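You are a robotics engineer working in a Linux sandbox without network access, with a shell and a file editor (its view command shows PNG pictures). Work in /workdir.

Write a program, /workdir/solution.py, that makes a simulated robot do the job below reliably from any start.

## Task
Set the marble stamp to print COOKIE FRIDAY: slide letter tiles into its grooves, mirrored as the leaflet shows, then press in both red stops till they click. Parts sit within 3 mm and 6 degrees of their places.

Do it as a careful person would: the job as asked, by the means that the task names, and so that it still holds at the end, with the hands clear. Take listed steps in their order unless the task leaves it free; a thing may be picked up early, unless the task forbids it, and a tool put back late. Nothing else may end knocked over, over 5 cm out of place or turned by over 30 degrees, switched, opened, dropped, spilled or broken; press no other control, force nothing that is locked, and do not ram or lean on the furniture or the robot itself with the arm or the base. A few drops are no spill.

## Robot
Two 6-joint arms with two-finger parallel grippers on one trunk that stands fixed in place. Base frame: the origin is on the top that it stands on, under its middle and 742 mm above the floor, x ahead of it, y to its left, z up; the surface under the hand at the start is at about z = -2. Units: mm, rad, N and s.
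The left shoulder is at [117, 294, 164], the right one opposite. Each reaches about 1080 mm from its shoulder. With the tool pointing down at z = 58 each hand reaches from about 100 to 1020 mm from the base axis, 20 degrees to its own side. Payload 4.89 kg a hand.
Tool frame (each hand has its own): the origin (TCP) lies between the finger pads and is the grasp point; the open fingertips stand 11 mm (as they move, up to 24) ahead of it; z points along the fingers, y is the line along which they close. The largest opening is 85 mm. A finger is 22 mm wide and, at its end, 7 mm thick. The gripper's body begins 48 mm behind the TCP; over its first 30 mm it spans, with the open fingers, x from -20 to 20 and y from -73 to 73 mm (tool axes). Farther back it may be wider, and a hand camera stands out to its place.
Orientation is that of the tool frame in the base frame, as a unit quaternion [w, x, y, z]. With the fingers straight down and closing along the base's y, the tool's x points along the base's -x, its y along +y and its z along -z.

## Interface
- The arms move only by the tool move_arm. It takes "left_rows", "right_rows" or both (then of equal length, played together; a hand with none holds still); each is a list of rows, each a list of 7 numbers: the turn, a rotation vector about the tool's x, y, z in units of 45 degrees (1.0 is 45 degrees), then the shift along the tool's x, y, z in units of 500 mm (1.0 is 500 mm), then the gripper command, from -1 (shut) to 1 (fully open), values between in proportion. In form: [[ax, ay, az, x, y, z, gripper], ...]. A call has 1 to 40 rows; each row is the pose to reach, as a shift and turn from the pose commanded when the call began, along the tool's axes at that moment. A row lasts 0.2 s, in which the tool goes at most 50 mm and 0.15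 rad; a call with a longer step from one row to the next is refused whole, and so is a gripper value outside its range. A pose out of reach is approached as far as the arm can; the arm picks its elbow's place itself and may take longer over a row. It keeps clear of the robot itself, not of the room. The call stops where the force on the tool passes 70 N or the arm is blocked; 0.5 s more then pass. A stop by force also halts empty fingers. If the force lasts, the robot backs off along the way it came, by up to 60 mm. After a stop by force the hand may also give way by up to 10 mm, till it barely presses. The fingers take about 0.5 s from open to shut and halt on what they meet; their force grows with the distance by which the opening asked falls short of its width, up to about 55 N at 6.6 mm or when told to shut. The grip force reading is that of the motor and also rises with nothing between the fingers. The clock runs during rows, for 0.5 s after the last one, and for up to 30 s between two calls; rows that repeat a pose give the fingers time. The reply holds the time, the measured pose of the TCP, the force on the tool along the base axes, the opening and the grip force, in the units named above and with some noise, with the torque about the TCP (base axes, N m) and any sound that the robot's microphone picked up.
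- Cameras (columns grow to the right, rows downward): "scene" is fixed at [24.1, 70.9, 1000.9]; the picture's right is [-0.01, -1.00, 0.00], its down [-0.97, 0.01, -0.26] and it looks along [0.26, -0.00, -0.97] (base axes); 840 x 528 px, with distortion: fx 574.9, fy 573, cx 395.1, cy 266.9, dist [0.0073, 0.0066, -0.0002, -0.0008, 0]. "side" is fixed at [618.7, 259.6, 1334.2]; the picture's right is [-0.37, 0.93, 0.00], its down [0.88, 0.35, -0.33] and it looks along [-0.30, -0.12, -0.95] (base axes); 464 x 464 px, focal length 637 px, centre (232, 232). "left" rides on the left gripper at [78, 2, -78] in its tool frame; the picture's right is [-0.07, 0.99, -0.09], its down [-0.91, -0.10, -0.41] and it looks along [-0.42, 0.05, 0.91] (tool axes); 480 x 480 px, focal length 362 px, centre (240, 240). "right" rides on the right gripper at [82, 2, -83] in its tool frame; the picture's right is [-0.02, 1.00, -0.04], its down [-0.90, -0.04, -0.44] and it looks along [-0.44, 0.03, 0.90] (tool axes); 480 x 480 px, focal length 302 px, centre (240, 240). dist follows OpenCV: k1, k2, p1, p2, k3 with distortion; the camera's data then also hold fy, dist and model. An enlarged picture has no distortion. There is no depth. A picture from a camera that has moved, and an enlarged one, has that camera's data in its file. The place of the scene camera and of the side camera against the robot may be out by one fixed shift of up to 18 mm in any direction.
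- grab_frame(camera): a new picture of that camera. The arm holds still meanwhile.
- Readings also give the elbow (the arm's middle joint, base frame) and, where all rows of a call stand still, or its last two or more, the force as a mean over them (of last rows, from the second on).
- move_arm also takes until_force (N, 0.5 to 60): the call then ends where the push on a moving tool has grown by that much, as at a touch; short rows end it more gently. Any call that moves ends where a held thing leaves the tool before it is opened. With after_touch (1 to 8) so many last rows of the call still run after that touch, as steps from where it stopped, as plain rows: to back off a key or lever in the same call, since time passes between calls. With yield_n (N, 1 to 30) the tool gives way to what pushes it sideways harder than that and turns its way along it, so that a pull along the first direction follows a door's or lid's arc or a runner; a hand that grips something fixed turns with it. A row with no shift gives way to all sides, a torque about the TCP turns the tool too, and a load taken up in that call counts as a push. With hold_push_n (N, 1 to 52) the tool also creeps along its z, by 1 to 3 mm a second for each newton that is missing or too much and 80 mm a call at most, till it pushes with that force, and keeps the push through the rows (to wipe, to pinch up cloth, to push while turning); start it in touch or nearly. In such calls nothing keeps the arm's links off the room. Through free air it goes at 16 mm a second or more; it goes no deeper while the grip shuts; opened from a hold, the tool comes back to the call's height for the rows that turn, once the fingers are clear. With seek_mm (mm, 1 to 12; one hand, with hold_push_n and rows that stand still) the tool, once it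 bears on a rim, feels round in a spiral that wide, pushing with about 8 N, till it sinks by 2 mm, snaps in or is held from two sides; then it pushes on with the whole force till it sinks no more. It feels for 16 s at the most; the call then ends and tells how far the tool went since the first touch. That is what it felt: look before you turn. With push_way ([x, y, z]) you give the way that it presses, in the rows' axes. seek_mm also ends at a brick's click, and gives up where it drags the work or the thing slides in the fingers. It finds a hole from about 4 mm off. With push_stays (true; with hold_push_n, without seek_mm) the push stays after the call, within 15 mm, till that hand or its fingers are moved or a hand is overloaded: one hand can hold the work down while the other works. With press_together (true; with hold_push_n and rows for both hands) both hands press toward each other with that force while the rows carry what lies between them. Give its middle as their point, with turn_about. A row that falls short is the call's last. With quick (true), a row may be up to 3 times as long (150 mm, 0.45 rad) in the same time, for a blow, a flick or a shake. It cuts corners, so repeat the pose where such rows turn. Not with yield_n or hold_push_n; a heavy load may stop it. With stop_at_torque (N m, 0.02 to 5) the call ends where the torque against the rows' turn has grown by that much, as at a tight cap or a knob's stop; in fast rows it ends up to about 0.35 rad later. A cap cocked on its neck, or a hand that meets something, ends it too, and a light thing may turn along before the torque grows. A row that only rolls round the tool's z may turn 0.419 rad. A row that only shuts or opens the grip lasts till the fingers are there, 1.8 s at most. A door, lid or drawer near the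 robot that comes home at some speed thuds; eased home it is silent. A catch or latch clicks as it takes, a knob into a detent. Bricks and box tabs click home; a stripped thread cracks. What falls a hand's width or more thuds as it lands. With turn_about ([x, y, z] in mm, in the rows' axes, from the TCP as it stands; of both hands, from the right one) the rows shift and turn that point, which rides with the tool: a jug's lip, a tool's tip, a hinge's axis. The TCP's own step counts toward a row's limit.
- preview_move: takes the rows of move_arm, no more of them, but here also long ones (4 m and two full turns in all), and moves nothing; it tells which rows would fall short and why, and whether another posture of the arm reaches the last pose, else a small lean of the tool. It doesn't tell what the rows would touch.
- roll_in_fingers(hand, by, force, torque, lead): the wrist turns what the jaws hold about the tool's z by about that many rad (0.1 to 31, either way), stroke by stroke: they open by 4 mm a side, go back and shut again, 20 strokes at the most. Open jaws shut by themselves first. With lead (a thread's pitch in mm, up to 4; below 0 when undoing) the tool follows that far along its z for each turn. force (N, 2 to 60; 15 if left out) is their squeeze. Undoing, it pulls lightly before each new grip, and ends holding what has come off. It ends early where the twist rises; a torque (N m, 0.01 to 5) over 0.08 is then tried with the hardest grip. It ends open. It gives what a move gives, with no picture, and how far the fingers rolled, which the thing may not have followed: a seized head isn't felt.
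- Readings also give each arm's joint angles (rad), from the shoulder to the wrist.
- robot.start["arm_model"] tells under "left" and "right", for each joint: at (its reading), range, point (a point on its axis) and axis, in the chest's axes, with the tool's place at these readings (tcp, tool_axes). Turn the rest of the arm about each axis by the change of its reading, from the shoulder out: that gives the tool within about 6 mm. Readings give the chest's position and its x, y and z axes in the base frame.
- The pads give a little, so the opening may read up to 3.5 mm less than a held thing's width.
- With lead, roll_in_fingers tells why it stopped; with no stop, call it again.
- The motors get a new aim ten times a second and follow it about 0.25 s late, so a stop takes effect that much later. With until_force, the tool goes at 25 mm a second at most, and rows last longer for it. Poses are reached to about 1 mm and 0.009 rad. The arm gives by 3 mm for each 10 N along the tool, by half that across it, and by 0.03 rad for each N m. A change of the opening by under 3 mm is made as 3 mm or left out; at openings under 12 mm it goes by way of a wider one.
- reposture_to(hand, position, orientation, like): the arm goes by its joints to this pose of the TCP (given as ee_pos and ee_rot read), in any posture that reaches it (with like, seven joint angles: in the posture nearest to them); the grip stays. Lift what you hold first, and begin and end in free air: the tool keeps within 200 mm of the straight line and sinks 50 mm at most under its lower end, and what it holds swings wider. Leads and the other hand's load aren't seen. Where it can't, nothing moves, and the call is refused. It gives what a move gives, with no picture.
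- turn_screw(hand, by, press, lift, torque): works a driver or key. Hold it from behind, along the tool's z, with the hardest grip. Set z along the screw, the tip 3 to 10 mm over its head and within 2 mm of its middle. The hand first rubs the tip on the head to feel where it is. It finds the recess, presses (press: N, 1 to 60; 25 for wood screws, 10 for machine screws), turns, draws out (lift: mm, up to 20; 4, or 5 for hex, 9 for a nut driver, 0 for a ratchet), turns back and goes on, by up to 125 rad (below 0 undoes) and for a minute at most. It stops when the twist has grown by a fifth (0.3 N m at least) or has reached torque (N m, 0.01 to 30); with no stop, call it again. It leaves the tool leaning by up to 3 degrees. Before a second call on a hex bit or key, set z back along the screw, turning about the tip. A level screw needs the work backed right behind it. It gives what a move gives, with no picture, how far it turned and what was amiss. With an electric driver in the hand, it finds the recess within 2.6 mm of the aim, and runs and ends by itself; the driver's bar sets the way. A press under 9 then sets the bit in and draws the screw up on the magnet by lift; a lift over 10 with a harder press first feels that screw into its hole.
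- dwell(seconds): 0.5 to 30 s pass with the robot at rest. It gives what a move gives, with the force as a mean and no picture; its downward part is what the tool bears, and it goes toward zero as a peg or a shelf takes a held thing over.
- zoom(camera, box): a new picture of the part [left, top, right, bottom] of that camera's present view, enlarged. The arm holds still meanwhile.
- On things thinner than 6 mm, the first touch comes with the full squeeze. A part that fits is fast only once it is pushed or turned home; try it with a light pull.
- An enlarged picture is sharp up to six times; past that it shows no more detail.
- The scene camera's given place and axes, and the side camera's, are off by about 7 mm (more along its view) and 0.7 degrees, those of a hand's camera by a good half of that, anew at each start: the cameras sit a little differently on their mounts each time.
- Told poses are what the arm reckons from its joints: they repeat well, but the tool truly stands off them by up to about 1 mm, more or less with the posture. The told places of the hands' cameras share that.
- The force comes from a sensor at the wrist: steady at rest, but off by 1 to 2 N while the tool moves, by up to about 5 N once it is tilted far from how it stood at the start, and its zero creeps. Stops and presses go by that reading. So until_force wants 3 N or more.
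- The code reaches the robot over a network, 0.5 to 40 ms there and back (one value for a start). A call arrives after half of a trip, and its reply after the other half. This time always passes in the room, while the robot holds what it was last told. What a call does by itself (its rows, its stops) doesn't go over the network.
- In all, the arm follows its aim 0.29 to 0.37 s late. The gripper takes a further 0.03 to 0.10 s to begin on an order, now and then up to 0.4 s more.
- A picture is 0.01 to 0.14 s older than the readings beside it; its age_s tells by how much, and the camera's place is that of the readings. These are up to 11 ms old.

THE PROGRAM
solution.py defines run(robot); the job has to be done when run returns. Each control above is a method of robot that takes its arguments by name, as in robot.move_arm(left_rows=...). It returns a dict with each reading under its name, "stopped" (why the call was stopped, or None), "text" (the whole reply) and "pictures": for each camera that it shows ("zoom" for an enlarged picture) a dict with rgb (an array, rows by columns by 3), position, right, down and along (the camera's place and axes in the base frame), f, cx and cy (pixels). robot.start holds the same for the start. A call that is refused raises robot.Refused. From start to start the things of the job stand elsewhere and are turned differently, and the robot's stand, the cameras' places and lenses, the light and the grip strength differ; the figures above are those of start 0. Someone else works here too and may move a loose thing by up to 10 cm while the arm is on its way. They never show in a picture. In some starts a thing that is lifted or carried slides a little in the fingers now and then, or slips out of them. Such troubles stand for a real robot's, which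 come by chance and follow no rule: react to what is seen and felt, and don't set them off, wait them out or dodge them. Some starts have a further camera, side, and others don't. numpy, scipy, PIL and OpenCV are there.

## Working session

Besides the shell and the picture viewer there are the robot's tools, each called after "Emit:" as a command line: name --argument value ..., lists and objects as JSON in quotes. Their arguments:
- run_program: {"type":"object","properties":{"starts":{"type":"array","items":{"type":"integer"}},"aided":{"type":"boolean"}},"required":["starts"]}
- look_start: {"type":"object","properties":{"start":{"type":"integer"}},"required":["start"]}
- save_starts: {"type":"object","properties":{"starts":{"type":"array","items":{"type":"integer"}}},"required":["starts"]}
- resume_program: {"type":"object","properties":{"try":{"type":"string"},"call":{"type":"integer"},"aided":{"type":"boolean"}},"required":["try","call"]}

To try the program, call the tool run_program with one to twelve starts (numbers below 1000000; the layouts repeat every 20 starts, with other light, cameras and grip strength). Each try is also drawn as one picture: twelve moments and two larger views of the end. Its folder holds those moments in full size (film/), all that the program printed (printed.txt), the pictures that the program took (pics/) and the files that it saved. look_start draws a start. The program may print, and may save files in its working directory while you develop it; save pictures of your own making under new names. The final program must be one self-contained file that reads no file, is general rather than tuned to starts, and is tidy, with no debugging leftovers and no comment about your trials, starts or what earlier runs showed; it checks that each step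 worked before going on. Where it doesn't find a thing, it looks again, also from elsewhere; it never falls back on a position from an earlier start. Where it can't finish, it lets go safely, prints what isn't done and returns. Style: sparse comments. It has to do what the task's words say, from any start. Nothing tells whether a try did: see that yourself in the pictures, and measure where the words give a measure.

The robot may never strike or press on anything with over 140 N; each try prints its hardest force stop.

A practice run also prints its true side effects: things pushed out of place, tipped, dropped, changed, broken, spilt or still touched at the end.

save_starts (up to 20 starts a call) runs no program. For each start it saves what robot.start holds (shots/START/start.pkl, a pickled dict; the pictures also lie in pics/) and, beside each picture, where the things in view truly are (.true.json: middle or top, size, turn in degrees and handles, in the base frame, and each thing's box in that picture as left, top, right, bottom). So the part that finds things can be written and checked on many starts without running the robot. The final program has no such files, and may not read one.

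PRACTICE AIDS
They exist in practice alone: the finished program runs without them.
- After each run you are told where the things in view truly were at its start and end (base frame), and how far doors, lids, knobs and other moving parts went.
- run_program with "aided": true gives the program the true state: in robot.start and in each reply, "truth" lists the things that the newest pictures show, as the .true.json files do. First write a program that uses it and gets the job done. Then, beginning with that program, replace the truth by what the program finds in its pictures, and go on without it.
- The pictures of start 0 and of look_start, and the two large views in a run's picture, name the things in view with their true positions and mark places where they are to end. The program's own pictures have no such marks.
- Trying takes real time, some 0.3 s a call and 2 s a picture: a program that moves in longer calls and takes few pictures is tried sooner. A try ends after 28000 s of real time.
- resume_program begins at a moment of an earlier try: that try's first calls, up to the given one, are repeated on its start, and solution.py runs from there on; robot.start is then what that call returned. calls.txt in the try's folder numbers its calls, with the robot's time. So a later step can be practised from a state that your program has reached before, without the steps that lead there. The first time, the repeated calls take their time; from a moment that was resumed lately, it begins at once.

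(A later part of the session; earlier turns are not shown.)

```bash
cd /workdir && sed -n 1,560p solution.py
```

```text
"""Sets the marble stamp to print COOKIE FRIDAY.

Poses are 4x4 matrices in mm. A thing's pose also holds its scale, so its
measures are written at their nominal size.
"""
from contextlib import suppress
from dataclasses import dataclass
from itertools import product
from operator import itemgetter

import cv2
import numpy as np
from numpy.linalg import inv, norm
from scipy.spatial.transform import Rotation

WORDS = ('COOKIE', 'FRIDAY')

# Stamp: origin in the middle of its top, x toward the mouths of the grooves.
STAMP_X, STAMP_Y, STAMP_HEIGHT = 80.0, 45.95, 38.0
GROOVE_Y, GROOVE_END, GROOVE_DEPTH = 21.35, -72.6, 6.0
HOLE_X, HOLE_RADIUS, ENTRY_X = 41.56, 3.55, 68.0
BOARD_SIDE, BOARD_HEIGHT = 180.0, 14.2

# Tiles and stops: origin in the middle of the foot; seated, they have the stamp's axes.
PITCH, TILE_HEIGHT = 17.4, 20.8
STOP_HEIGHT, STOP_RIM, PEG_LENGTH = 19.0, 18.4, 4.7
MIDDLE = np.array([0, 0, 10.0])
GLYPHS = {
    'A': [[(2, 7.8), (-2, 7.8), (-6.55, -7.15), (-4.1, -7.8), (-2.9, -3.75), (2.9, -3.75),
           (4.1, -7.8), (6.55, -7.15)], [(0, 5.2), (2.05, -1.45), (-2.05, -1.45)]],
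    'C': [[(6.35, 4.9), (3, 7.85), (-3.05, 7.85), (-6.75, 4.5), (-4.95, 2.9), (-1.95, 5.6),
           (1.95, 5.6), (3.75, 3.95), (3.75, -3.95), (1.95, -5.6), (-1.95, -5.6), (-4.95, -2.9),
           (-6.75, -4.5), (-3.05, -7.85), (3, -7.85), (6.35, -4.9)]],
    'D': [[(6.35, 7.85), (-1.75, 7.85), (-6.35, 3.8), (-6.35, -3.8), (-1.75, -7.85), (6.35, -7.85)],
          [(3.75, 5.6), (3.75, -5.6), (-0.7, -5.6), (-3.75, -2.85), (-3.75, 2.85), (-0.7, 5.6)]],
    'E': [[(6.35, 7.85), (-6.35, 7.85), (-6.35, 5.6), (3.75, 5.6), (3.75, 1.12), (-3.8, 1.12),
           (-3.8, -1.12), (3.75, -1.12), (3.75, -5.6), (-6.35, -5.6), (-6.35, -7.85), (6.35, -7.85)]],
    'F': [[(6.35, 7.85), (-6.35, 7.85), (-6.35, 5.6), (3.75, 5.6), (3.75, 1.12), (-3.8, 1.12),
           (-3.8, -1.12), (3.75, -1.12), (3.75, -7.85), (6.35, -7.85)]],
    'I': [[(3.8, 7.85), (-3.8, 7.85), (-3.8, 5.6), (-1.3, 5.6), (-1.3, -5.6), (-3.8, -5.6),
           (-3.8, -7.85), (3.8, -7.85), (3.8, -5.6), (1.3, -5.6), (1.3, 5.6), (3.8, 5.6)]],
    'K': [[(6.35, 7.85), (3.75, 7.85), (3.75, 1.7), (-4.65, 8), (-6.35, 6.3), (1.8, 0),
           (-6.35, -6.3), (-4.65, -8), (3.75, -1.7), (3.75, -7.85), (6.35, -7.85)]],
    'L': [[(6.35, 7.85), (3.75, 7.85), (3.75, -5.6), (-6.35, -5.6), (-6.35, -7.85), (6.35, -7.85)]],
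    'O': [[(6.35, 4.9), (3, 7.85), (-3, 7.85), (-6.35, 4.9), (-6.35, -4.9), (-3, -7.85),
           (3, -7.85), (6.35, -4.9)],
          [(3.75, 3.95), (3.75, -3.95), (1.95, -5.6), (-1.95, -5.6), (-3.75, -3.95),
           (-3.75, 3.95), (-1.95, 5.6), (1.95, 5.6)]],
    'R': [[(6.35, 7.85), (-3.05, 7.85), (-6.35, 4.9), (-6.35, 1.3), (-2.8, -1.65), (-6.25, -6.85),
           (-4.05, -8.05), (0.3, -1.65), (3.75, -1.65), (3.75, -7.85), (6.35, -7.85)],
          [(3.75, 5.6), (3.75, 0.6), (-1.95, 0.6), (-3.75, 2.2), (-3.75, 3.95), (-1.95, 5.6)]],
    'T': [[(6.35, 7.85), (-6.35, 7.85), (-6.35, 5.6), (-1.3, 5.6), (-1.3, -7.85), (1.3, -7.85),
           (1.3, 5.6), (6.35, 5.6)]],
    'U': [[(6.35, 7.85), (3.75, 7.85), (3.75, -3.95), (1.95, -5.6), (-1.95, -5.6), (-3.75, -3.95),
           (-3.75, 7.85), (-6.35, 7.85), (-6.35, -4.9), (-3, -7.85), (3, -7.85), (6.35, -4.9)]],
    'Y': [[(6.45, 6.65), (4.4, 7.95), (0, 2.2), (-4.4, 7.95), (-6.45, 6.65), (-1.3, -0.45),
           (-1.3, -7.85), (1.3, -7.85), (1.3, -0.45)]],
}

FINGERTIP, FINGER_WIDTH, CRUISE = 24.1, 22.0, 180.0
WRIST = (0, 0, -242)
UPPER_ARM, FOREARM, WRIST_LINK = 425.0, 392.0, 100.0
DOWN = np.diag([-1.0, 1.0, -1.0, 1.0])

first, second = itemgetter(0), itemgetter(1)


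class Trouble(Exception):
    """A step did not work."""


class StalePlan(Exception):
    """A closer look has changed what the plan was made for."""


# ---------------------------------------------------------------- geometry

def shift(x=0.0, y=0.0, z=0.0):
    pose = np.eye(4)
    pose[:3, 3] = x, y, z
    return pose


def turn(x=0.0, y=0.0, z=0.0):
    pose = np.eye(4)
    pose[:3, :3] = cv2.Rodrigues(np.array([x, y, z], float))[0]
    return pose


def grow(factor):
    return np.diag([factor, factor, factor, 1.0])


def nudge(change):
    return shift(*change[:3]) @ turn(*change[3:6])


def change_of(pose):
    return np.r_[pose[:3, 3], Rotation.from_matrix(rigid(pose)[:3, :3]).as_rotvec()]


def scale_of(pose):
    return norm(pose[:3, 0])


def rigid(pose):
    return pose @ grow(1 / scale_of(pose))


def place_of(pose):
    return pose[:3, 3].copy()


def lean_of(pose, axis=(0, 0, 1)):
    """The shortest turn that takes the given axis to the pose's z."""
    z = unit(pose[:3, 2])
    return unit(np.cross(axis, z)) * np.arccos(np.clip(z @ axis, -1, 1))


def is_upright(pose):
    return norm(lean_of(pose)) < 0.15 and pose[2, 2] > 0


def heading(pose):
    return np.arctan2(pose[1, 0], pose[0, 0])


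def about(point, change):
    return shift(*point) @ change @ shift(*-point)


def at_height(pose, z):
    return shift(z=z - pose[2, 3]) @ pose


def placed(pose, place):
    return shift(*(place - place_of(pose))) @ pose


def angle_between(pose, other):
    return norm(change_of(inv(pose) @ other)[3:])


def moved(pose, points):
    return np.asarray(points, float) @ pose[:3, :3].T + pose[:3, 3]


def unit(vectors):
    return vectors / np.maximum(norm(vectors, axis=-1, keepdims=True), 1e-12)


def wrap(angle):
    return (angle + np.pi) % (2 * np.pi) - np.pi


def rectangle(x, y):
    return [(x, -y), (x, y), (-x, y), (-x, -y)]


def circle(radius, corners):
    angles = np.arange(corners) * 2 * np.pi / corners
    return radius * np.column_stack([np.cos(angles), np.sin(angles)])


def dotted(lines, spacing, sight=(0, 0, 1)):
    """Points along the lines, evenly spaced as seen along sight, each with its line's direction."""
    dots = []
    for a, b in np.array(lines, float):
        count = max(1, int(norm(np.cross(b - a, sight)) / spacing) - 1)
        dots += [np.r_[a + (b - a) * (k + 1) / (count + 1), unit(b - a)] for k in range(count)]
    return np.array(dots)


def rim_of(corners, spacing):
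    return np.vstack([corners, dotted(list(zip(corners, np.roll(corners, 1, 0))), spacing)[:, :3]])


# ---------------------------------------------------------------- pictures

class View:
    """A picture with its camera; blind marks the pixels in which something is in the way."""

    def __init__(self, rgb, pose, focal, centre, blind=None):
        self.rgb = np.asarray(rgb, np.float32)
        self.pose, self.inverse, self.eye = pose, inv(pose), place_of(pose)
        self.focal, self.centre = focal, np.array(centre, float)
        self.blind = np.zeros(self.rgb.shape[:2], np.uint8) if blind is None else blind

    def project(self, points):
        local = moved(self.inverse, points)
        return self.centre + self.focal * local[..., :2] / np.maximum(local[..., 2:], 1)

    def meet(self, pixel, z):
        ray = self.pose[:3, :3] @ np.r_[(pixel - self.centre) / self.focal, 1]
        return self.eye + ray * (z - self.eye[2]) / min(ray[2], -0.05)

    def pixels_per_mm(self, point):
        return self.focal / max(moved(self.inverse, point)[2], 20)

    def shows(self, pixels):
        pixels = np.round(pixels).astype(int)
        inside = np.clip(pixels, 4, np.array(self.blind.shape[::-1]) - 5)
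        return (inside == pixels).all(-1) & (self.blind[inside[..., 1], inside[..., 0]] == 0)

    def without(self, bodies):
        blind = self.blind.copy()
        for corners in bodies:
            cv2.fillConvexPoly(blind, cv2.convexHull(self.project(corners).astype(np.int32)), 1)
        return View(self.rgb, self.pose, self.focal, self.centre, blind)

    def crop(self, point, half, pixels_per_mm):
        gain = pixels_per_mm / self.pixels_per_mm(point)
        side = int(2 * half * pixels_per_mm)
        offset = (side - 1) / 2 - gain * self.project(point)
        warp = np.column_stack([gain * np.eye(2), offset])
        rgb = cv2.GaussianBlur(self.rgb, (0, 0), 0.35 / gain) if gain < 0.8 else self.rgb
        rgb = cv2.warpAffine(rgb, warp, (side, side), flags=cv2.INTER_CUBIC,
                             borderMode=cv2.BORDER_REPLICATE)
        blind = cv2.warpAffine(self.blind, warp, (side, side), flags=cv2.INTER_NEAREST, borderValue=1)
        return View(rgb, self.pose, gain * self.focal, gain * self.centre + offset, blind)


def paleness(rgb):
    red = rgb[..., 0]
    return np.minimum(rgb.min(2), np.maximum(2 * red - rgb.max(2), 0.4 * red))


def redness(rgb):
    rest = rgb[..., 1:].max(2)
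    return 300 * np.clip((rgb[..., 0] - rest) / (rgb[..., 0] + rest + 20), 0.15, 0.45)


def contrasts(rgb, blur, angles):
    """How fast the colour changes along each of the directions."""
    rgb = cv2.GaussianBlur(rgb, (0, 0), blur)
    across, down = cv2.Sobel(rgb, -1, 1, 0) / 8, cv2.Sobel(rgb, -1, 0, 1) / 8
    return [norm(across * float(np.cos(a)) + down * float(np.sin(a)), axis=2) for a in angles]


# ---------------------------------------------------------------- shapes

class Prism:
    def __init__(self, rings, low, high, dark=False):
        self.low, self.high, self.dark = low, high, dark
        self.corners = np.vstack(rings).astype(float)
        self.rings = np.split(np.arange(len(self.corners)), np.cumsum([len(r) for r in rings])[:-1])
        self.next = np.concatenate([np.roll(ring, -1) for ring in self.rings])
        self.normals = unit(self.corners[self.next] - self.corners)[:, ::-1] * [1, -1]
        self.points = np.array([[(*corner, z) for corner in self.corners] for z in (low, high)])

    def facing(self, eye):
        walls = ((eye[:2] - self.corners) * self.normals).sum(1) > 0
        return walls, (eye[2] < self.low, eye[2] > self.high)

    def outline(self, eye):
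        walls, caps = self.facing(eye)
        lines = [self.points[:, j] for j in self.next[walls != walls[self.next]]]
        for level, cap in zip(self.points, caps):
            lines += [level[[i, self.next[i]]] for i in np.flatnonzero(walls != cap)]
        return lines


class Shape:
    """A tile or a stop, as a stack of prisms; tumbles are the other ways in which it can lie."""

    def __init__(self, name, prisms, tone, symmetry, tumbles):
        self.name, self.prisms, self.tone = name, prisms, tone
        self.symmetry, self.tumbles = symmetry, tumbles
        self.points = np.vstack([prism.points.reshape(-1, 3) for prism in prisms])
        self.skin = np.vstack([self.points, *[rim_of(level, 2) for p in prisms[:2] for level in p.points]])

    def draw(self, view, pose, ground=0.0, dark=0.0, side=1.0, top=1.0):
        picture = np.full(view.blind.shape, ground, np.float32)
        eye, up = moved(inv(pose), view.eye), unit(pose[2, :3])
        for prism in sorted(self.prisms, key=lambda p: -max(p.low - eye[2], eye[2] - p.high)):
            pixels = np.round(16 * view.project(moved(pose, prism.points))).astype(np.int32)
            walls, caps = prism.facing(eye)
            quads = np.stack([pixels[0], pixels[0, prism.next], pixels[1, prism.next], pixels[1]], 1)
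            faces = [([quad], rise) for quad, rise in zip(quads[walls], prism.normals[walls] @ up[:2])]
            faces += [([pixels[k, ring] for ring in prism.rings], (2 * k - 1) * up[2])
                      for k in (0, 1) if caps[k]]
            for rings, rise in faces:
                shade = dark if prism.dark else side + (top - side) * max(rise, 0)
                cv2.fillPoly(picture, rings, float(shade), shift=4)
        return picture

    def edges(self, view, pose):
        eye = moved(inv(pose), view.eye)
        dots = dotted([line for prism in self.prisms for line in prism.outline(eye)], 0.8, unit(eye))
        fine = view.crop(moved(pose, MIDDLE), 24, 12)
        bright = self.draw(fine, pose)
        pixels, normals = project_edges(fine, pose, dots)
        one, other = (np.clip(np.round(pixels + way * normals).astype(int), 0, len(bright) - 1)
                      for way in (-2, 2))
        return dots[bright[one[:, 1], one[:, 0]] != bright[other[:, 1], other[:, 0]]]

    def bulk(self, pose, margin=1.2):
        return moved(pose, MIDDLE + margin * (self.points - MIDDLE))


TILES = {letter: Shape(f'tile {letter}',
                       [Prism([rectangle(8.7, 12.2)], 0.2, 2.6), Prism([rectangle(8.65, 9.25)], 2.6, 17.2),
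                        Prism(rings, 17.2, TILE_HEIGHT, dark=True)], paleness, 2 if letter in 'IO' else 1,
                       [turn(y=np.pi / 2), turn(x=1.77), turn(x=np.pi)])
         for letter, rings in GLYPHS.items()}
STOP = Shape('red stop', [Prism([circle(2.75, 8)], -PEG_LENGTH, 0), Prism([circle(8.4, 36)], 0, STOP_RIM)],
             redness, 12, [turn(y=np.pi / 2), turn(y=0.69)])
UPTURNED_PEG = Shape('peg', [Prism([circle(2.9, 16)], STOP_RIM, STOP_RIM + PEG_LENGTH)], redness, 1, [])


class StampShape:
    def __init__(self):
        wall = [(STAMP_X, 12.7), (55.8, 12.7), (50.6, 10.2), (GROOVE_END - 0.25, 10.2)]
        wall = [(x, -y) for x, y in wall] + wall[::-1]
        x, y = STAMP_X, STAMP_Y
        outside = [[(5 - x, -y, 0), (x - 5, -y, 0)], [(x - 5, y, 0), (5 - x, y, 0)],
                   [(-x, y - 5, 0), (-x, 5 - y, 0)], [(x, -7, 0), (x, 7, 0)]]
        grooves, holes = [], []
        for y in (-GROOVE_Y, GROOVE_Y):
            rim = [(a, y + b, 0) for a, b in wall]
            hole = [(HOLE_X + a, y + b, -GROOVE_DEPTH) for a, b in circle(HOLE_RADIUS, 8)]
            grooves += zip(rim, rim[1:])
            holes += zip(hole, hole[1:] + hole[:1])
            outside.append([(x, y - 10, -GROOVE_DEPTH), (x, y + 10, -GROOVE_DEPTH)])
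        self.rims = dotted(outside + grooves, 1.5)
        self.holes = dotted(holes, 0.45)
        self.pattern = np.zeros((116, 184, 2), np.float32)
        for dot in dotted(outside + grooves + holes, 0.25):
            self.pattern[int(round(dot[1] + 58)), int(round(dot[0] + 92))] = abs(dot[4]), abs(dot[3])
        self.pattern = cv2.GaussianBlur(self.pattern, (0, 0), 1.6)

    def edges(self, view, pose):
        # A rim is crisp only where the wall under it is turned away from the camera.
        rims = self.rims
        facing = np.cross(unit(moved(inv(pose), view.eye) - rims[:, :3]), rims[:, 3:])[:, 2]
        slanted = abs(rims[:, 3] * rims[:, 4]) > 0.1
        return np.vstack([rims[(facing < 0) | (facing > 0.5) | slanted], self.holes])

    def guesses(self, view, middle, half):
        """Poses at which the picture, laid flat at the middle's height, has the stamp's edges."""
        steps = np.arange(-half, half + 1.0)
        grid = np.dstack([*np.meshgrid(steps, steps), np.zeros((len(steps),) * 2)])
        patterns = [(s, cv2.resize(self.pattern, None, fx=s, fy=s)) for s in (0.93, 0.98, 1.03, 1.08)]
        found = []
        for yaw in np.radians(np.arange(0, 180, 3)):
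            plane = shift(*middle) @ turn(z=yaw)
            pixels = view.project(moved(plane, grid)).astype(np.float32)
            flat = cv2.remap(view.rgb, pixels, None, cv2.INTER_LINEAR, borderMode=cv2.BORDER_REPLICATE)
            lines = np.dstack(contrasts(flat, 1.0, (0, np.pi / 2)))
            lines = lines / (norm(lines, axis=2, keepdims=True) + 2) * view.shows(pixels)[..., None]
            for scale, pattern in patterns:
                scores = cv2.matchTemplate(lines, pattern - pattern.mean(), cv2.TM_CCORR) / scale ** 2
                _, score, _, corner = cv2.minMaxLoc(scores)
                x, y = np.array(corner) + np.array(pattern.shape[1::-1]) / 2 - half
                found.append((score, plane @ shift(x, y) @ grow(scale)))
        poses = []
        for _, pose in sorted(found, key=first, reverse=True):
            if all(norm(place_of(pose) - place_of(other)) > 15 for other in poses):
                poses.append(pose)
        return poses[:3]


STAMP = StampShape()


# ---------------------------------------------------------------- fitting

EDGE_NOISE = 0.3


def project_edges(view, pose, dots):
    pixels = view.project(moved(pose, dots[:, :3]))
    along = unit(view.project(moved(pose, dots[:, :3] + 0.1 * dots[:, 3:])) - pixels)
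    return pixels, along[:, ::-1] * [-1, 1]


def best_offset(view, pixels, normals, slack):
    maps = [np.pad(np.sqrt(m) * (view.blind == 0), slack)
            for m in contrasts(view.rgb, 2.0, np.arange(8) * np.pi / 8)]
    ways = np.round(np.arctan2(normals[:, 1], normals[:, 0]) * 8 / np.pi).astype(int) % 8
    total = np.zeros((2 * slack + 1,) * 2)
    for (u, v), way in zip(np.round(pixels).astype(int), ways):
        total += maps[way][v:v + 2 * slack + 1, u:u + 2 * slack + 1]
    return np.array(cv2.minMaxLoc(total)[3]) - slack


class Match:
    """The edges of a picture that lie nearest to those of a shape."""

    def __init__(self, view, shape, pose, reach, slack=0):
        self.view, self.gain = view, view.pixels_per_mm(place_of(pose))
        dots = shape.edges(view, pose)
        dots = dots[view.shows(project_edges(view, pose, dots)[0])]
        self.dots, self.sought = dots, len(dots)
        if not self.sought:
            return
        pixels, normals = project_edges(view, pose, dots)
        if slack:
            pixels = pixels + best_offset(view, pixels, normals, int(slack * self.gain))
        reach = max(3, int(reach * self.gain))
        steps = np.arange(-reach - 2, reach + 3)
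        across = pixels[:, None] + steps[:, None] * normals[:, None]
        along = (normals[:, ::-1] * [-1, 1])[:, None]
        smooth = cv2.GaussianBlur(view.rgb, (0, 0), 0.8)
        colours = sum(cv2.remap(smooth, (across + k * along).astype(np.float32), None, cv2.INTER_LINEAR,
                                borderMode=cv2.BORDER_REPLICATE) for k in range(-2, 3)) / 5
        slopes = norm(colours[:, 2:] - colours[:, :-2], axis=2)
        before, here, after, steps = slopes[:, :-2], slopes[:, 1:-1], slopes[:, 2:], steps[2:-2]
        peaks = here * (here >= before) * (here >= after)
        best = np.arange(len(dots)), (peaks * np.exp(-0.5 * (steps / reach) ** 2)).argmax(1)
        fraction = 0.5 * (before - after)[best] / np.minimum((before - 2 * here + after)[best], -1e-6)
        clear = peaks[best] > 3
        self.dots, self.normals = dots[clear], normals[clear]
        self.found = (pixels + (steps[best[1]] + fraction)[:, None] * normals)[clear]

    def errors(self, pose):
        misses = self.view.project(moved(pose, self.dots[:, :3])) - self.found
        return (misses * self.normals).sum(1) / self.gain

    def support(self, pose):
        return (abs(self.errors(pose)) < max(0.3, 0.8 / self.gain)).sum() / self.sought


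def solve(errors, values, spread, softness):
    """One robust least-squares step; spread tells how far from zero each value may lie."""
    basis = np.diag(np.array(spread, float))[np.flatnonzero(spread)]
    misses = errors(values)
    slopes = np.column_stack([(errors(values + 1e-3 * b) - misses) / 1e-3 for b in basis])
    prior = basis @ values / (basis ** 2).sum(1)
    step = np.zeros(len(basis))
    for _ in range(8):
        weighted = slopes.T / (1 + ((misses + slopes @ step) / softness) ** 2) / EDGE_NOISE ** 2
        step = -np.linalg.solve(weighted @ slopes + np.eye(len(basis)), weighted @ misses + prior)
    return values + step @ basis


def varied(pose, values):
    return pose @ nudge(values) @ grow(1 + values[6])


def fit(view, shape, pose, spread, reaches=(1.5, 1.0, 0.6), slack=0):
    """Lays the shape's edges on those of the picture; gives the pose and the share that agrees."""
    values = np.zeros(7)
    for reach in reaches:
        match = Match(view, shape, varied(pose, values), reach, slack)
        if len(match.dots) < 12:
            return pose, 0.0
        values = solve(lambda v: match.errors(varied(pose, v)), values, spread, reach / 4)
        slack = 0
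    return varied(pose, values), match.support(varied(pose, values))


def spot(view, options, slack, pixels_per_mm=2.0):
    """Of the (shape, pose) options at one place, the likeliest: its score, shape and shifted pose."""
    shape, pose = options[0]
    middle = moved(pose, MIDDLE)
    tone = shape.tone(view.crop(middle, 17 + slack, pixels_per_mm).rgb)
    frame = view.crop(middle, 17, 3 * pixels_per_mm)
    core = shape.tone(view.crop(middle, 12, pixels_per_mm).rgb)
    dark, top = np.percentile(core, (4, 96))
    ground = np.median([tone[0], tone[-1], tone[:, 0], tone[:, -1]])
    side = top if shape is STOP else 0.65 * top
    best = None
    for shape, pose in options:
        drawn = cv2.resize(shape.draw(frame, pose, ground, dark, side, top), None, fx=1 / 3, fy=1 / 3,
                           interpolation=cv2.INTER_AREA)
        scores = cv2.matchTemplate(tone, cv2.GaussianBlur(drawn, (0, 0), 0.6), cv2.TM_CCOEFF_NORMED)
        _, score, _, corner = cv2.minMaxLoc(scores)
        if best is None or score > best[0]:
            best = score, shape, pose, np.array(corner) - (len(scores) - 1) / 2
    score, shape, pose, offset = best
    there = frame.meet(frame.project(middle) + 3 * offset, middle[2])
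    return score * (top > ground + 10), shape, shift(*(there - middle)) @ pose


def read_letter(view, pose):
    """How well the best letter matches an upright tile, that letter and the pose that goes with it."""
    view = view.crop(moved(pose, (0, 0, 18)), 12, 8)
    face = np.zeros(view.blind.shape, np.uint8)
    corners = view.project(moved(pose, [(x, y, 17.2) for x, y in rectangle(8.3, 8.3)]))
    face = cv2.fillConvexPoly(face, np.round(corners).astype(np.int32), 1) > 0

    def marks(picture, blur):
        picture = cv2.GaussianBlur(picture, (0, 0), blur)
        slopes = np.concatenate([slope[face] for slope in np.gradient(picture)])
        return np.r_[unit(picture[face] - picture[face].mean()), unit(slopes)] / np.sqrt(2)

    seen = marks(np.sqrt(np.maximum(view.rgb.mean(2), 0)), 1.6) * (view.blind[face] == 0).mean()
    options = [(shape, pose @ turn(z=quarter * np.pi / 2))
               for shape in TILES.values() for quarter in range(4 // shape.symmetry)]
    scores = [seen @ marks(shape.draw(view, turned, ground=1.0), 2.3) for shape, turned in options]
    return (max(scores), *options[np.argmax(scores)])


def stands_on_head(view, pose):
    """Whether a peg shows on top of a stop that seems upright."""
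    view = view.crop(moved(pose, (0, 0, STOP_RIM)), 12, 8)
    pixels, normals = project_edges(view, pose, UPTURNED_PEG.edges(view, pose))
    across = (pixels[:, None] + np.arange(-7, 8)[:, None] * normals[:, None]).astype(np.float32)
    colours = cv2.remap(cv2.GaussianBlur(view.rgb, (0, 0), 2), across, None, cv2.INTER_LINEAR)
    bends = norm(colours[:, 8:] - 2 * colours[:, 4:-4] + colours[:, :-8], axis=2).max(1)
    return np.median(bends) > 0.055 * norm(colours.mean((0, 1)))


def examine(view, shape, pose, slack, height_spread=0.0):
    """Settles the rough pose of a resting part; gives a score, what it is and its pose."""
    middle = moved(pose, MIDDLE)
    twists = np.radians([0] if slack < 2 or shape is STOP and is_upright(pose) else [0, -5, 5, -10, 10])
    score, _, pose = spot(view, [(shape, about(middle, turn(z=a)) @ pose) for a in twists], slack)
    close = view.crop(moved(pose, MIDDLE), 22, np.clip(view.pixels_per_mm(middle), 4, 10))
    up = abs(unit(pose[2, :3]))
    spread = np.r_[np.where(up > 0.7, height_spread, 2), 0.1 * up, 0]
    pose, support = fit(close, shape, pose, spread, (1.2, 1.0, 0.6), 1.5)
    if shape is STOP and is_upright(pose) and stands_on_head(view, pose):
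        pose = pose @ shift(z=STOP_RIM) @ turn(y=np.pi)
    reading = read_letter(view, pose) if shape is not STOP and is_upright(pose) else (score, shape, pose)
    # Glare dims a reading; that does not overrule edges which agree closely.
    score, shape, pose = max(reading, (support - 0.3, shape, pose), key=first)
    return score * min(1.0, 0.5 + support), shape, pose


def best_fit(view, shape, fits):
    """A stop's outline also has to enclose its colour, since tiles behind it offer false edges."""
    colours = [spot(view, [(shape, pose)], 0)[0] if shape is STOP else 0 for pose, _ in fits]
    return fits[np.argmax([support + 2 * colour for (_, support), colour in zip(fits, colours)])]


def ranged(view, shape, pose):
    """The pose at the distance that the part's size in a close picture tells, if it does."""
    sight, view = unit(view.eye - place_of(pose)), view.crop(moved(pose, MIDDLE), 24, 8)
    fits = [fit(view, shape, shift(*(nearer * sight)) @ pose, (8, 8, 8, 0, 0, 0, 0), (1.2, 1, 0.6), 1.5)
            for nearer in (0, -9, 9)]
    best, support = best_fit(view, shape, fits)
    return best if support > 0.7 else pose


def blobs(view, tone, middle, half):
    """Places of small things that stand out in the given tone, the clearest first."""
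    view = view.crop(middle, half + 20, 1.0)
    lumps = cv2.morphologyEx(tone(view.rgb), cv2.MORPH_TOPHAT,
                             cv2.getStructuringElement(cv2.MORPH_ELLIPSE, (33, 33)))
    lumps = cv2.GaussianBlur(lumps * (view.blind == 0), (0, 0), 7)
    rows, columns = np.nonzero((lumps == cv2.dilate(lumps, np.ones((15, 15)))) & (lumps > 12))
    order = np.argsort(-lumps[rows, columns])
    places = [view.meet(np.array([columns[i], rows[i]]), middle[2]) for i in order]
    return [place for place in places if norm(place - middle) < half][:20]


def brown_square(view, middle, side):
    """The corners of the board that lies near the middle of a picture from above, if any."""
    rgb = cv2.GaussianBlur(view.rgb, (0, 0), 2)
    best, least = None, 70
    for ratio in (1.0, 1.06, 1.12, 1.2, 1.3):
        brown = ((rgb[..., 0] > ratio * rgb[..., 1:].max(2) + 3) & (view.blind == 0)).astype(np.uint8)
        brown = cv2.morphologyEx(brown, cv2.MORPH_CLOSE, np.ones((15, 15)))
        for outline in cv2.findContours(brown, cv2.RETR_EXTERNAL, cv2.CHAIN_APPROX_SIMPLE)[0]:
            box = cv2.boxPoints(cv2.minAreaRect(outline))
            corners = np.array([view.meet(pixel, middle[2]) for pixel in box])
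            misfit = abs(norm(corners[:2] - corners[1:3], axis=1) - side).sum()
            if misfit < least and norm(corners.mean(0) - middle) < 200:
```

```bash
cd /workdir && sed -n 560,1080p solution.py
```

```text
            if misfit < least and norm(corners.mean(0) - middle) < 200:
                best, least = corners, misfit
    return best


def crossing(rays):
    """The point nearest to the rays, each given by two of its points."""
    planes = [np.eye(3) - np.outer(unit(b - a), unit(b - a)) for a, b in rays]
    return np.linalg.solve(sum(planes), sum(plane @ a for plane, (a, _) in zip(planes, rays)))


# ---------------------------------------------------------------- hands

def camera_pose(picture):
    pose = shift(*picture['position'])
    pose[:3, :3] = np.column_stack([picture['right'], picture['down'], picture['along']])
    return pose


def finger_bodies(width):
    """Convex covers of the gripper, in the tool frame."""
    inner = width / 2 - 0.5
    slices = [[(12, inner, inner + 9, FINGERTIP + 0.5), (12, inner, inner + 17, 17),
               (12, inner, inner + 17, -16)],
              [(15, inner, inner + 27, -2), (21, inner - 4, 76, -48)],
              [(22, 0, 76, -46), (40, 0, 76, -75)]]
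    return [[(a * x, side * y, z) for x, near, far, z in body for a in (-1, 1) for y in (near, far)]
            for body in slices for side in (-1, 1)]


class Hand:
    # The line of sight used for looking at things: clear of the fingers, in the tool frame.
    SIGHT = unit(np.array([-0.23, 0.0, 1.0]))
    PLUMB = 0.23
    # Swing, reach and height of the tool, from parked to folded; they keep the elbow over the arm's foot.
    STATIONS = [(0, 385, 470), (0, 80, 550), (0.3, 80, 700), (0.7, 150, 715), (1.1, 190, 715)]

    def __init__(self, robot, name, readings):
        self.robot, self.name, self.readings = robot, name, readings
        self.side = 1 if name == 'left' else -1
        self.aim, self.samples, self.clicked = self.pose, 3, False
        self.opening, self.still, self.folds = min(self.width, 85.0), True, 0
        self.mount = inv(self.pose) @ camera_pose(readings['pictures'][name])
        self.camera_error, self.elbow_room = np.zeros(6), np.inf
        arm = readings['arm_model'][name]
        self.base = np.add(readings['chest position'], arm['point'][0])[:2]
        outward = np.subtract(arm['point'][-1], arm['point'][0])
        self.crank = moved(turn(z=-arm['at'][0] * arm['axis'][0][2]), outward)[1]

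    @property
    def pose(self):
        pose = shift(*self.readings[f'{self.name}_ee_pos'])
        pose[:3, :3] = Rotation.from_quat(np.roll(self.readings[f'{self.name}_ee_rot'], -1)).as_matrix()
        return pose

    @property
    def width(self):
        return self.readings[f'{self.name}_width']

    @property
    def force(self):
        return np.array(self.readings[f'{self.name}_contact_force'])

    @property
    def holding(self):
        return self.opening < 10 and self.width > 12

    @property
    def astray(self):
        return norm(place_of(self.pose) - place_of(self.aim)) > 8 or angle_between(self.pose, self.aim) > 0.06

    def span(self, point):
        return norm(point[:2] - self.base)

    def bearing(self, point):
        return np.arctan2(*(point[:2] - self.base)[::-1])

    def azimuth(self, pose):
        wrist = moved(pose, WRIST)
        return self.bearing(wrist) - np.arcsin(np.clip(self.crank / self.span(wrist), -1, 1))

    def keeps_elbow_in(self, *poses):
        """Whether the elbow stays off the robot's side, where a wall may stand unseen."""
        for pose in poses:
            wrist = moved(pose, WRIST)
            ahead = np.sqrt(max(self.span(wrist) ** 2 - self.crank ** 2, 0)) - WRIST_LINK
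            above = wrist[2] - self.readings['chest position'][2]
            stretch = np.hypot(ahead, above)
            cosine = (UPPER_ARM ** 2 + stretch ** 2 - FOREARM ** 2) / (2 * UPPER_ARM * stretch)
            elbow = UPPER_ARM * np.sin(np.arctan2(ahead, above) - np.arccos(min(1, cosine)))
            if elbow * np.sin(self.azimuth(pose)) * self.side > self.elbow_room:
                return False
        return True

    def coordinates(self, pose):
        """Place, lean and heading; the heading is counted so that the wrist does not wind up."""
        lean, azimuth = lean_of(pose, (0, 0, -1)), self.azimuth(pose)
        yaw = heading(turn(*-lean) @ pose @ DOWN)
        return np.r_[place_of(pose), lean[:2], azimuth + wrap(yaw - azimuth)]

    def path(self, goals, step, turn_step):
        poses, start = [], self.coordinates(self.aim)
        for goal in goals:
            way = self.coordinates(goal) - start
            count = int(max(norm(way[:3]) / step, (norm(way[3:5]) + abs(way[5])) / turn_step)) + 1
            for at in start + np.arange(1, count + 1)[:, None] / count * way:
                poses.append(shift(*at[:3]) @ turn(*at[3:5]) @ turn(z=at[5]) @ DOWN)
            start = start + way
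        return poses

    def rows(self, poses):
        rows, last = [], np.zeros(3)
        for pose in poses:
            offset, angle = np.split(change_of(inv(self.aim) @ pose), 2)
            last = min((angle + k * 2 * np.pi * unit(angle) for k in (0, -1)), key=lambda a: norm(a - last))
            rows.append(np.r_[last * 4 / np.pi, offset / 500, self.opening / 42.5 - 1].tolist())
        return {f'{self.name}_rows': rows}

    def reaches(self, *goals):
        try:
            reply = self.robot.preview_move(**self.rows(self.path(goals, 200, 0.7)))
        except self.robot.Refused:
            return False
        return f'{self.name} hand would fall short' not in reply

    def move(self, *goals, width=None, step=45.0, rest=0, **options):
        """Goes through the goals, perhaps against something; tells what stopped it, if anything."""
        if width is not None:
            self.opening = float(np.clip(width, 0, 85))
        poses = self.path(goals or [self.aim], step, 0.145)
        poses += poses[-1:] * rest
        self.still = rest >= 2
        while poses:
            turns = [angle_between(self.aim, pose) for pose in poses[:40]]
            count = next((k for k, angle in enumerate(turns) if angle > 2.9), len(turns))
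            reply = self.robot.move_arm(**self.rows(poses[:count]), **options)
            self.readings.update(reply)
            self.clicked |= any(word in str(reply.get('heard')) for word in ('snap', 'click'))
            self.aim, poses = poses[count - 1], poses[count:]
            if reply['stopped'] or self.astray and norm(self.force) < 15:
                self.aim, self.samples = self.pose, 1
                if not reply['stopped']:
                    raise Trouble(f'the {self.name} hand cannot reach that far')
                return reply['stopped']
        return None

    def go(self, *goals, **options):
        """Goes through free air."""
        stopped = self.move(*goals, **options)
        if stopped or self.astray:
            raise Trouble(f'the {self.name} hand did not get there ({stopped or "blocked"})')
        # After a stop, the commanded pose is only known as the mean of the readings since.
        miss = change_of(inv(self.aim) @ self.pose)
        self.samples = min(self.samples + 1, 2 if abs(miss[:3]).max() > 1.3 else 6)
        self.aim = self.aim @ nudge(miss / self.samples)

    def feel(self, *goals, **options):
        """Goes through the goals and gives the force on the tool at rest."""
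        stopped = self.move(*goals, rest=3, **options)
        if stopped:
            raise Trouble(f'the {self.name} hand was stopped ({stopped})')
        return self.force

    def close(self):
        self.move(width=8, rest=1)
        if not self.holding:
            raise Trouble(f'the {self.name} hand closed on nothing')

    def release(self):
        self.move(width=self.width + 7, rest=1)

    def draw_back(self):
        with suppress(Trouble):
            self.go(self.aim @ shift(z=-28))
        with suppress(Trouble):
            self.go(shift(z=25) @ self.aim)

    def raised(self, z):
        """The pose with the fingers straight down, over the present one and at least this high."""
        return shift(*self.aim[:2, 3], max(self.aim[2, 3], z)) @ turn(z=self.coordinates(self.aim)[5]) @ DOWN

    def station(self, index):
        swing, reach, z = self.STATIONS[index]
        return shift(*self.base) @ turn(z=-swing * self.side) @ shift(reach, self.crank, z) @ DOWN

    def park(self):
        while self.folds:
            self.go(self.station(self.folds - 1))
            self.folds -= 1
        if norm(place_of(self.station(0)) - place_of(self.aim)) > 5:
            low = self.raised(CRUISE)
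            midway = placed(low, (280, 0, low[2, 3]))
            ways = [[self.raised(340)], [low, midway, at_height(midway, 340)], [at_height(self.aim, 340)]]
            way = next((way for way in ways if self.reaches(*way, self.station(0))), ways[0])
            self.go(*way, self.station(0))

    def fold(self):
        """Turns the shoulder away, so that the other hand can work right by this arm's foot."""
        if not self.folds:
            self.park()
        while self.folds < len(self.STATIONS) - 1:
            self.folds += 1
            self.go(self.station(self.folds))

    def facing(self, point, yaw, pitch, distance):
        """The tool pose from which the camera sees the point."""
        offset = place_of(self.mount) + distance * self.SIGHT
        return shift(*point) @ turn(z=yaw) @ DOWN @ turn(y=pitch) @ shift(*-offset)

    def look(self, point, half):
        """An enlarged picture of what lies within half of the point."""
        if not self.still:
            self.readings.update(self.robot.dwell(seconds=0.5))
            self.still = True
        lens = self.robot.start['pictures'][self.name]
        wide = View(lens['rgb'], self.pose @ self.mount @ nudge(self.camera_error), lens['f'],
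                    (lens['cx'], lens['cy']))
        size = np.array(wide.blind.shape[::-1])
        radius = int(np.clip(half * wide.pixels_per_mm(point), size.min() / 12, size.min() / 2))
        u, v = np.clip(wide.project(point), radius, size - radius).astype(int).tolist()
        reply = self.robot.zoom(camera=self.name, box=[u - radius, v - radius, u + radius, v + radius])
        picture = reply['pictures']['zoom']
        view = View(picture['rgb'], camera_pose(picture) @ nudge(self.camera_error), picture['f'],
                    (picture['cx'] - 0.5, picture['cy'] - 0.5))
        return view.without([moved(self.pose, body) for body in finger_bodies(self.width)])



# ---------------------------------------------------------------- the scene

@dataclass(eq=False)
class Part:
    shape: Shape
    pose: np.ndarray
    askew: bool = False

    @property
    def middle(self):
        return moved(self.pose, MIDDLE)


def lying_at(shape, tumble, frame):
    yaws = np.arange(0, 360 / shape.symmetry if is_upright(tumble) else 360, 15)
    return [(shape, frame @ turn(z=yaw) @ tumble @ shift(*-MIDDLE)) for yaw in np.radians(yaws)]


def located(views, sightings):
    """The mean score of the sightings, and the best of them at the place that they all point to."""
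    scores, shapes, poses = zip(*sightings)
    best = np.argmax(scores)
    middle = crossing([(view.eye, moved(pose, MIDDLE)) for view, pose in zip(views, poses)])
    return np.mean(scores), Part(shapes[best], shift(*(middle - moved(poses[best], MIDDLE))) @ poses[best])


def identify(views, options):
    """The likeliest of the ways in which a part may rest at one place, with its score."""
    _, shape, pose = spot(views[0], options, 9, 1.5)
    return located(views, [examine(view, shape, pose, 12) for view in views])


def identify_askew(views, options):
    """The same for a part that leans on something: the pose is tipped till it matches best."""
    for step in (0.3, 0.2, 0.12, 0.06):
        _, shape, pose = spot(views[0], options, 9)
        options = [(shape, about(moved(pose, MIDDLE), turn(*tip)) @ pose)
                   for tip in product((0, -step, step), repeat=3)]
    return located(views, [spot(view, options, 12) for view in views])


def underside(shape, pose):
    return moved(pose, shape.points)[:, 2].min()


class Scene:
    """What is known of the stamp and the loose parts, and the ways of finding it out."""

    def __init__(self, hands):
        self.hands = hands
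        self.stamp, self.measured = None, False
        self.boards, self.loose, self.seated = [], [], []

    @property
    def scale(self):
        return scale_of(self.stamp)

    @property
    def table(self):
        return moved(self.stamp, (0, 0, -STAMP_HEIGHT))[2]

    @property
    def board_top(self):
        return self.table + BOARD_HEIGHT * self.scale

    def over_stamp(self, point, margin=5):
        return (abs(moved(inv(self.stamp), point)[:2]) - margin < (STAMP_X, STAMP_Y)).all()

    def over_board(self, point, margin=0):
        return any(cv2.pointPolygonTest(board[:, :2].astype(np.float32), point[:2].tolist(), True) > -margin
                   for board in self.boards)

    def covers(self, stamp):
        return [slot.shape.bulk(stamp @ slot.pose) for slot in self.seated]

    def obstacles(self, part):
        """Points on the things that the gripper has to miss while it handles the part."""
        top = list(product(np.linspace(-STAMP_X, STAMP_X, 27), np.linspace(-STAMP_Y, STAMP_Y, 16), [0]))
        rim = rim_of([(x, y, 0) for x, y in rectangle(STAMP_X + 1, STAMP_Y + 1)], 2)
        trunk = [(x, y, z) for x, y in circle(75, 40) for z in (20, 60, 100)]
        return np.vstack([moved(self.stamp, [*top, *rim]), trunk,
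                          *[rim_of(board, 6) for board in self.boards],
                          *[moved(other.pose, other.shape.skin) for other in self.loose if other is not part],
                          *[moved(self.stamp @ slot.pose, slot.shape.skin) for slot in self.seated]])

    def make_way(self, hand, fold=False):
        other = next(other for other in self.hands if other is not hand)
        if not other.folds:
            other.park()
        if hand.folds or fold and not other.folds and other.span(place_of(hand.aim)) < 520:
            hand.park()
        if fold:
            other.fold()

    def from_above(self, point, half, distance, sidesteps=(0,), far_hand_first=False):
        """Pictures straight down on the point, and the hand that took them."""
        for hand in sorted(self.hands, key=lambda h: h.span(point), reverse=far_hand_first):
            for yaw in (hand.bearing(point), 0, 0.6 * hand.side):
                over = hand.facing(point, yaw, Hand.PLUMB, distance)
                goals = [over @ shift(y=sidestep) for sidestep in sidesteps]
                if not hand.keeps_elbow_in(*goals):
                    continue
                self.make_way(hand)
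                clear = hand.raised(min(over[2, 3], 320))
                if hand.reaches(clear, *goals, goals[-1] @ turn(y=-Hand.PLUMB)):
                    hand.go(clear, goals[0], width=85, rest=2)
                    views = [hand.look(point, half)]
                    for goal in goals[1:]:
                        hand.go(goal, rest=2)
                        views.append(hand.look(point, half))
                    return views, hand
        return [], None

    def find_stamp(self):
        places = [(x, y, STAMP_HEIGHT - 4) for x, y in ((310, 20), (310, 190), (310, -150), (460, 20))]
        if self.measured:
            places = [place_of(self.stamp)] + [(x, y, self.stamp[2, 3]) for x, y, _ in places]
        spread = (9, 9, 0, 0, 0, 0.1, 0 if self.measured else 0.05)
        for middle in np.array(places):
            views, hand = self.from_above(middle, 250, 520)
            if views and self.measured and self.track_stamp(hand.look(place_of(self.stamp), 110)):
                return
            for guess in STAMP.guesses(views[0], middle, 250) if views else ():
                view = hand.look(place_of(guess), 110)
                sizes = [self.scale / scale_of(guess)] if self.measured else [0.97, 1.03]
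                starts = [guess @ turn(z=flip) @ grow(size) for flip in (0, np.pi) for size in sizes]
                fits = [fit(view.without(self.covers(start)), STAMP, start, spread, (3, 2, 1.5, 1), 10)
                        for start in starts]
                pose, support = max(fits, key=second)
                if support > 0.55:
                    self.stamp = pose
                    return
        raise Trouble('the stamp was not found')

    def track_stamp(self, view, *parts):
        view = view.without(self.covers(self.stamp) + [part.shape.bulk(part.pose) for part in parts])
        pose, support = fit(view, STAMP, self.stamp, (3, 3, 0, 0, 0, 0.02, 0), (1.5, 1, 0.7), 8)
        if support < 0.43:
            return False
        self.stamp = pose
        return True

    def calibrate(self):
        """Looks at the stamp from two sides and touches it, for its size and the cameras' errors."""
        self.measured = False
        self.find_stamp()
        sightings = []
        for hand in sorted(self.hands, key=lambda h: norm(h.aim[:2, 3] - self.stamp[:2, 3])):
            self.make_way(hand)
            azimuth = hand.azimuth(rigid(self.stamp) @ DOWN)
            one, other = np.clip(np.array([-1, 1]) * hand.side * np.pi / 2, azimuth - 2.8, azimuth + 2.8)
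            for yaw, distance, sidestep in ((one, 340, 80), (one, 340, -80), (one, 190, 0),
                                            (other, 340, 0), (other, 190, 0)):
                goal = hand.facing(place_of(self.stamp), yaw, 0, distance) @ shift(y=sidestep)
                if not hand.reaches(goal):
                    continue
                hand.go(goal, width=85, rest=2)
                view = hand.look(place_of(self.stamp), 105)
                pose, _ = fit(view, STAMP, self.stamp, (9, 9, 0, 0, 0, 0.1, 0.05), (3, 2, 1.5), 18)
                pose, support = fit(view, STAMP, pose, (3, 3, 3, 0.02, 0.02, 0.02, 0), (1.2, 0.8))
                if support < 0.5:
                    continue
                told = view.pose @ inv(nudge(hand.camera_error))
                sightings.append((self.hands.index(hand), told, Match(view, STAMP, pose, 0.8)))
                self.reconcile(sightings)
                if distance < 200 and not self.measured:
                    self.touch_stamp(hand)
                    self.reconcile(sightings)
            if sum(self.hands[k] is hand for k, _, _ in sightings) < 4:
                raise Trouble('the stamp was not seen well enough')
            hand.elbow_room = max(75, hand.side * self.stamp[1, 3] + 25)

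    def touch_stamp(self, hand):
        over = placed(hand.aim, moved(self.stamp, (20, 0, 0)) + (0, 0, FINGERTIP + 22))
        hand.go(over, width=0, rest=2)
        if not hand.move(shift(z=-40) @ over, step=2, until_force=4):
            raise Trouble('the stamp was not felt')
        hand.feel(shift(z=-1) @ hand.aim)
        self.stamp, self.measured = at_height(self.stamp, hand.pose[2, 3] - FINGERTIP), True
        hand.go(shift(z=60) @ over)

    def reconcile(self, sightings):
        start = self.stamp

        def errors(values):
            cameras, wobbles = values[7:19].reshape(2, 6), values[19:].reshape(-1, 6)
            stamp = varied(start, values)
            return [match.errors(match.view.pose @ inv(told @ nudge(cameras[k] + wobble)) @ stamp)
                    for (k, told, match), wobble in zip(sightings, wobbles)]

        spread = np.r_[20, 20, 0 if self.measured else 6, 0, 0, 0.2, 0.1,
                       np.tile(np.repeat([4, 0.007], 3), 2),
                       np.tile(np.repeat([0.3, 0.001], 3), len(sightings))]
        values = np.zeros(len(spread))
        values[7:19] = np.concatenate([hand.camera_error for hand in self.hands])
        for softness in (10, 1, 0.3, 0.2):
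            values = solve(lambda v: np.concatenate(errors(v)), values, spread, softness)
        values[19:] = 0
        if max(np.percentile(abs(misses), 90) for misses in errors(values)) > 2.5:
            raise Trouble('the views of the stamp disagree')
        self.stamp = varied(start, values)
        for hand, error in zip(self.hands, values[7:19].reshape(2, 6)):
            hand.camera_error = error

    def find_boards(self):
        self.boards = []
        for side in (-1, 1):
            middle = np.array([self.stamp[0, 3] - 40, self.stamp[1, 3] + 250 * side, self.board_top])
            for view in self.from_above(middle, 270, 520)[0]:
                board = brown_square(view, middle, BOARD_SIDE * self.scale)
                if board is not None:
                    self.boards.append(board)
                    self.survey(board.mean(0), 120)

    def survey(self, place, half, missing=None):
        """Notes the parts near the place; only the missing one is also looked for on its other faces."""
        middle = np.array([*place[:2], self.board_top + MIDDLE[2]])
        views, _ = self.from_above(middle, half + 25, 420, (-55, 55))
        return self.note(views, middle, half, missing) if views else []

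    def note(self, views, middle, half, missing):
        """Gives the things that may be the missing part, though they match it poorly, with their scores."""
        self.loose = [part for part in self.loose if norm((part.middle - middle)[:2]) > half - 15]
        clear, doubts = views[0].without(self.covers(self.stamp)), []
        for shapes in ([STOP], list(TILES.values())):
            for blob in blobs(clear, shapes[0].tone, middle, half):
                place = self.resting_place(clear, blob)
                ring = place + np.column_stack([circle(15, 8), np.zeros(8)])
                if (any(norm(part.middle - place) < 13 for part in self.loose)
                        or not all(view.shows(view.project(ring)).all() for view in views)):
                    continue
                score, part = self.recognise(views, shapes, shift(*place) @ grow(self.scale), missing)
                if part and part.askew and score < 0.8:
                    doubts.append((score, part))
                elif part and all(norm(other.middle - part.middle) > 12 for other in self.loose):
                    self.loose.append(part)
        return doubts

    def recognise(self, views, shapes, frame, missing):
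        score, part = identify(views, sum((lying_at(shape, turn(), frame) for shape in shapes), []))
        tumbles, needed = missing.tumbles if missing in shapes else [], 0.65
        if tumbles and (missing is STOP or score < needed):
            lying = [identify(views, lying_at(missing, tumble, frame)) for tumble in tumbles]
            score, part = max((score, part), *lying, key=first)
            needed = 0.65 if missing is STOP else 0.86
        if score > needed and self.may_lie_at(part.middle):
            return score, self.levelled(part, 8) or part
        if tumbles:
            score, part = max((identify_askew(views, lying_at(missing, tumble, frame))
                               for tumble in [turn(), *tumbles]), key=first)
            if score > 0.66 and self.may_lie_at(part.middle):
                return score, Part(missing, part.pose, askew=True)
        return 0.0, None

    def resting_place(self, view, blob):
        """Where the middle of a part that is seen at the blob would be."""
        on_stamp, on_board, on_table = (view.meet(view.project(blob), level + MIDDLE[2])
                                        for level in (self.stamp[2, 3] - 3, self.board_top, self.table))
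        return on_stamp if self.over_stamp(on_stamp) else on_board if self.over_board(on_board) else on_table

    def may_lie_at(self, point):
        """Leaves out the ground behind the stamp, where the leaflet stands with its pictures of parts."""
        low, high = self.table + 3, self.board_top + 25
        if self.over_stamp(point):
            high = self.stamp[2, 3] + 32
        if self.over_stamp(point, -3):
            low = self.stamp[2, 3] - GROOVE_DEPTH
        x, y, _ = point - place_of(self.stamp)
        return (low < point[2] < high and (x < 105 or abs(y) > 170 and self.over_board(point, 110))
                and all(norm(moved(self.stamp, slot.middle) - point) > 12 for slot in self.seated))

    def levelled(self, part, reach):
        """Sets the part down on the surface that it most nearly rests on, if one is within reach."""
        levels, holes = [self.table, self.board_top], [self.board_top]
        if self.over_stamp(part.middle):
            holes.append(self.stamp[2, 3] - GROOVE_DEPTH * self.scale)
            levels += [self.stamp[2, 3], holes[-1], holes[-1] + TILE_HEIGHT * self.scale]
        drops = [level - underside(part.shape, part.pose) for level in levels]
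        if part.shape is STOP and is_upright(part.pose):
            drops += [level - part.pose[2, 3] for level in holes]
        drop = min(drops, key=abs)
        return Part(part.shape, shift(z=drop) @ part.pose) if abs(drop) < reach else None

    def confirm(self, hand, part):
        """Looks closely at a part under the hand and corrects its pose."""
        view = hand.look(part.middle, 30)
        score, shape, pose = examine(view, part.shape, part.pose, 11, 0.7)
        nearer = self.levelled(Part(shape, ranged(view, shape, pose)), 4)
        if nearer and abs(nearer.pose[2, 3] - part.pose[2, 3]) > 2:
            score, shape, pose = examine(view, shape, nearer.pose, 5, 0.7)
        if score < 0.55 or shape is not part.shape:
            raise Trouble(f'the {part.shape.name} is not where it was')
        twins = [pose @ turn(z=2 * np.pi * k / shape.symmetry) for k in range(shape.symmetry)]
```

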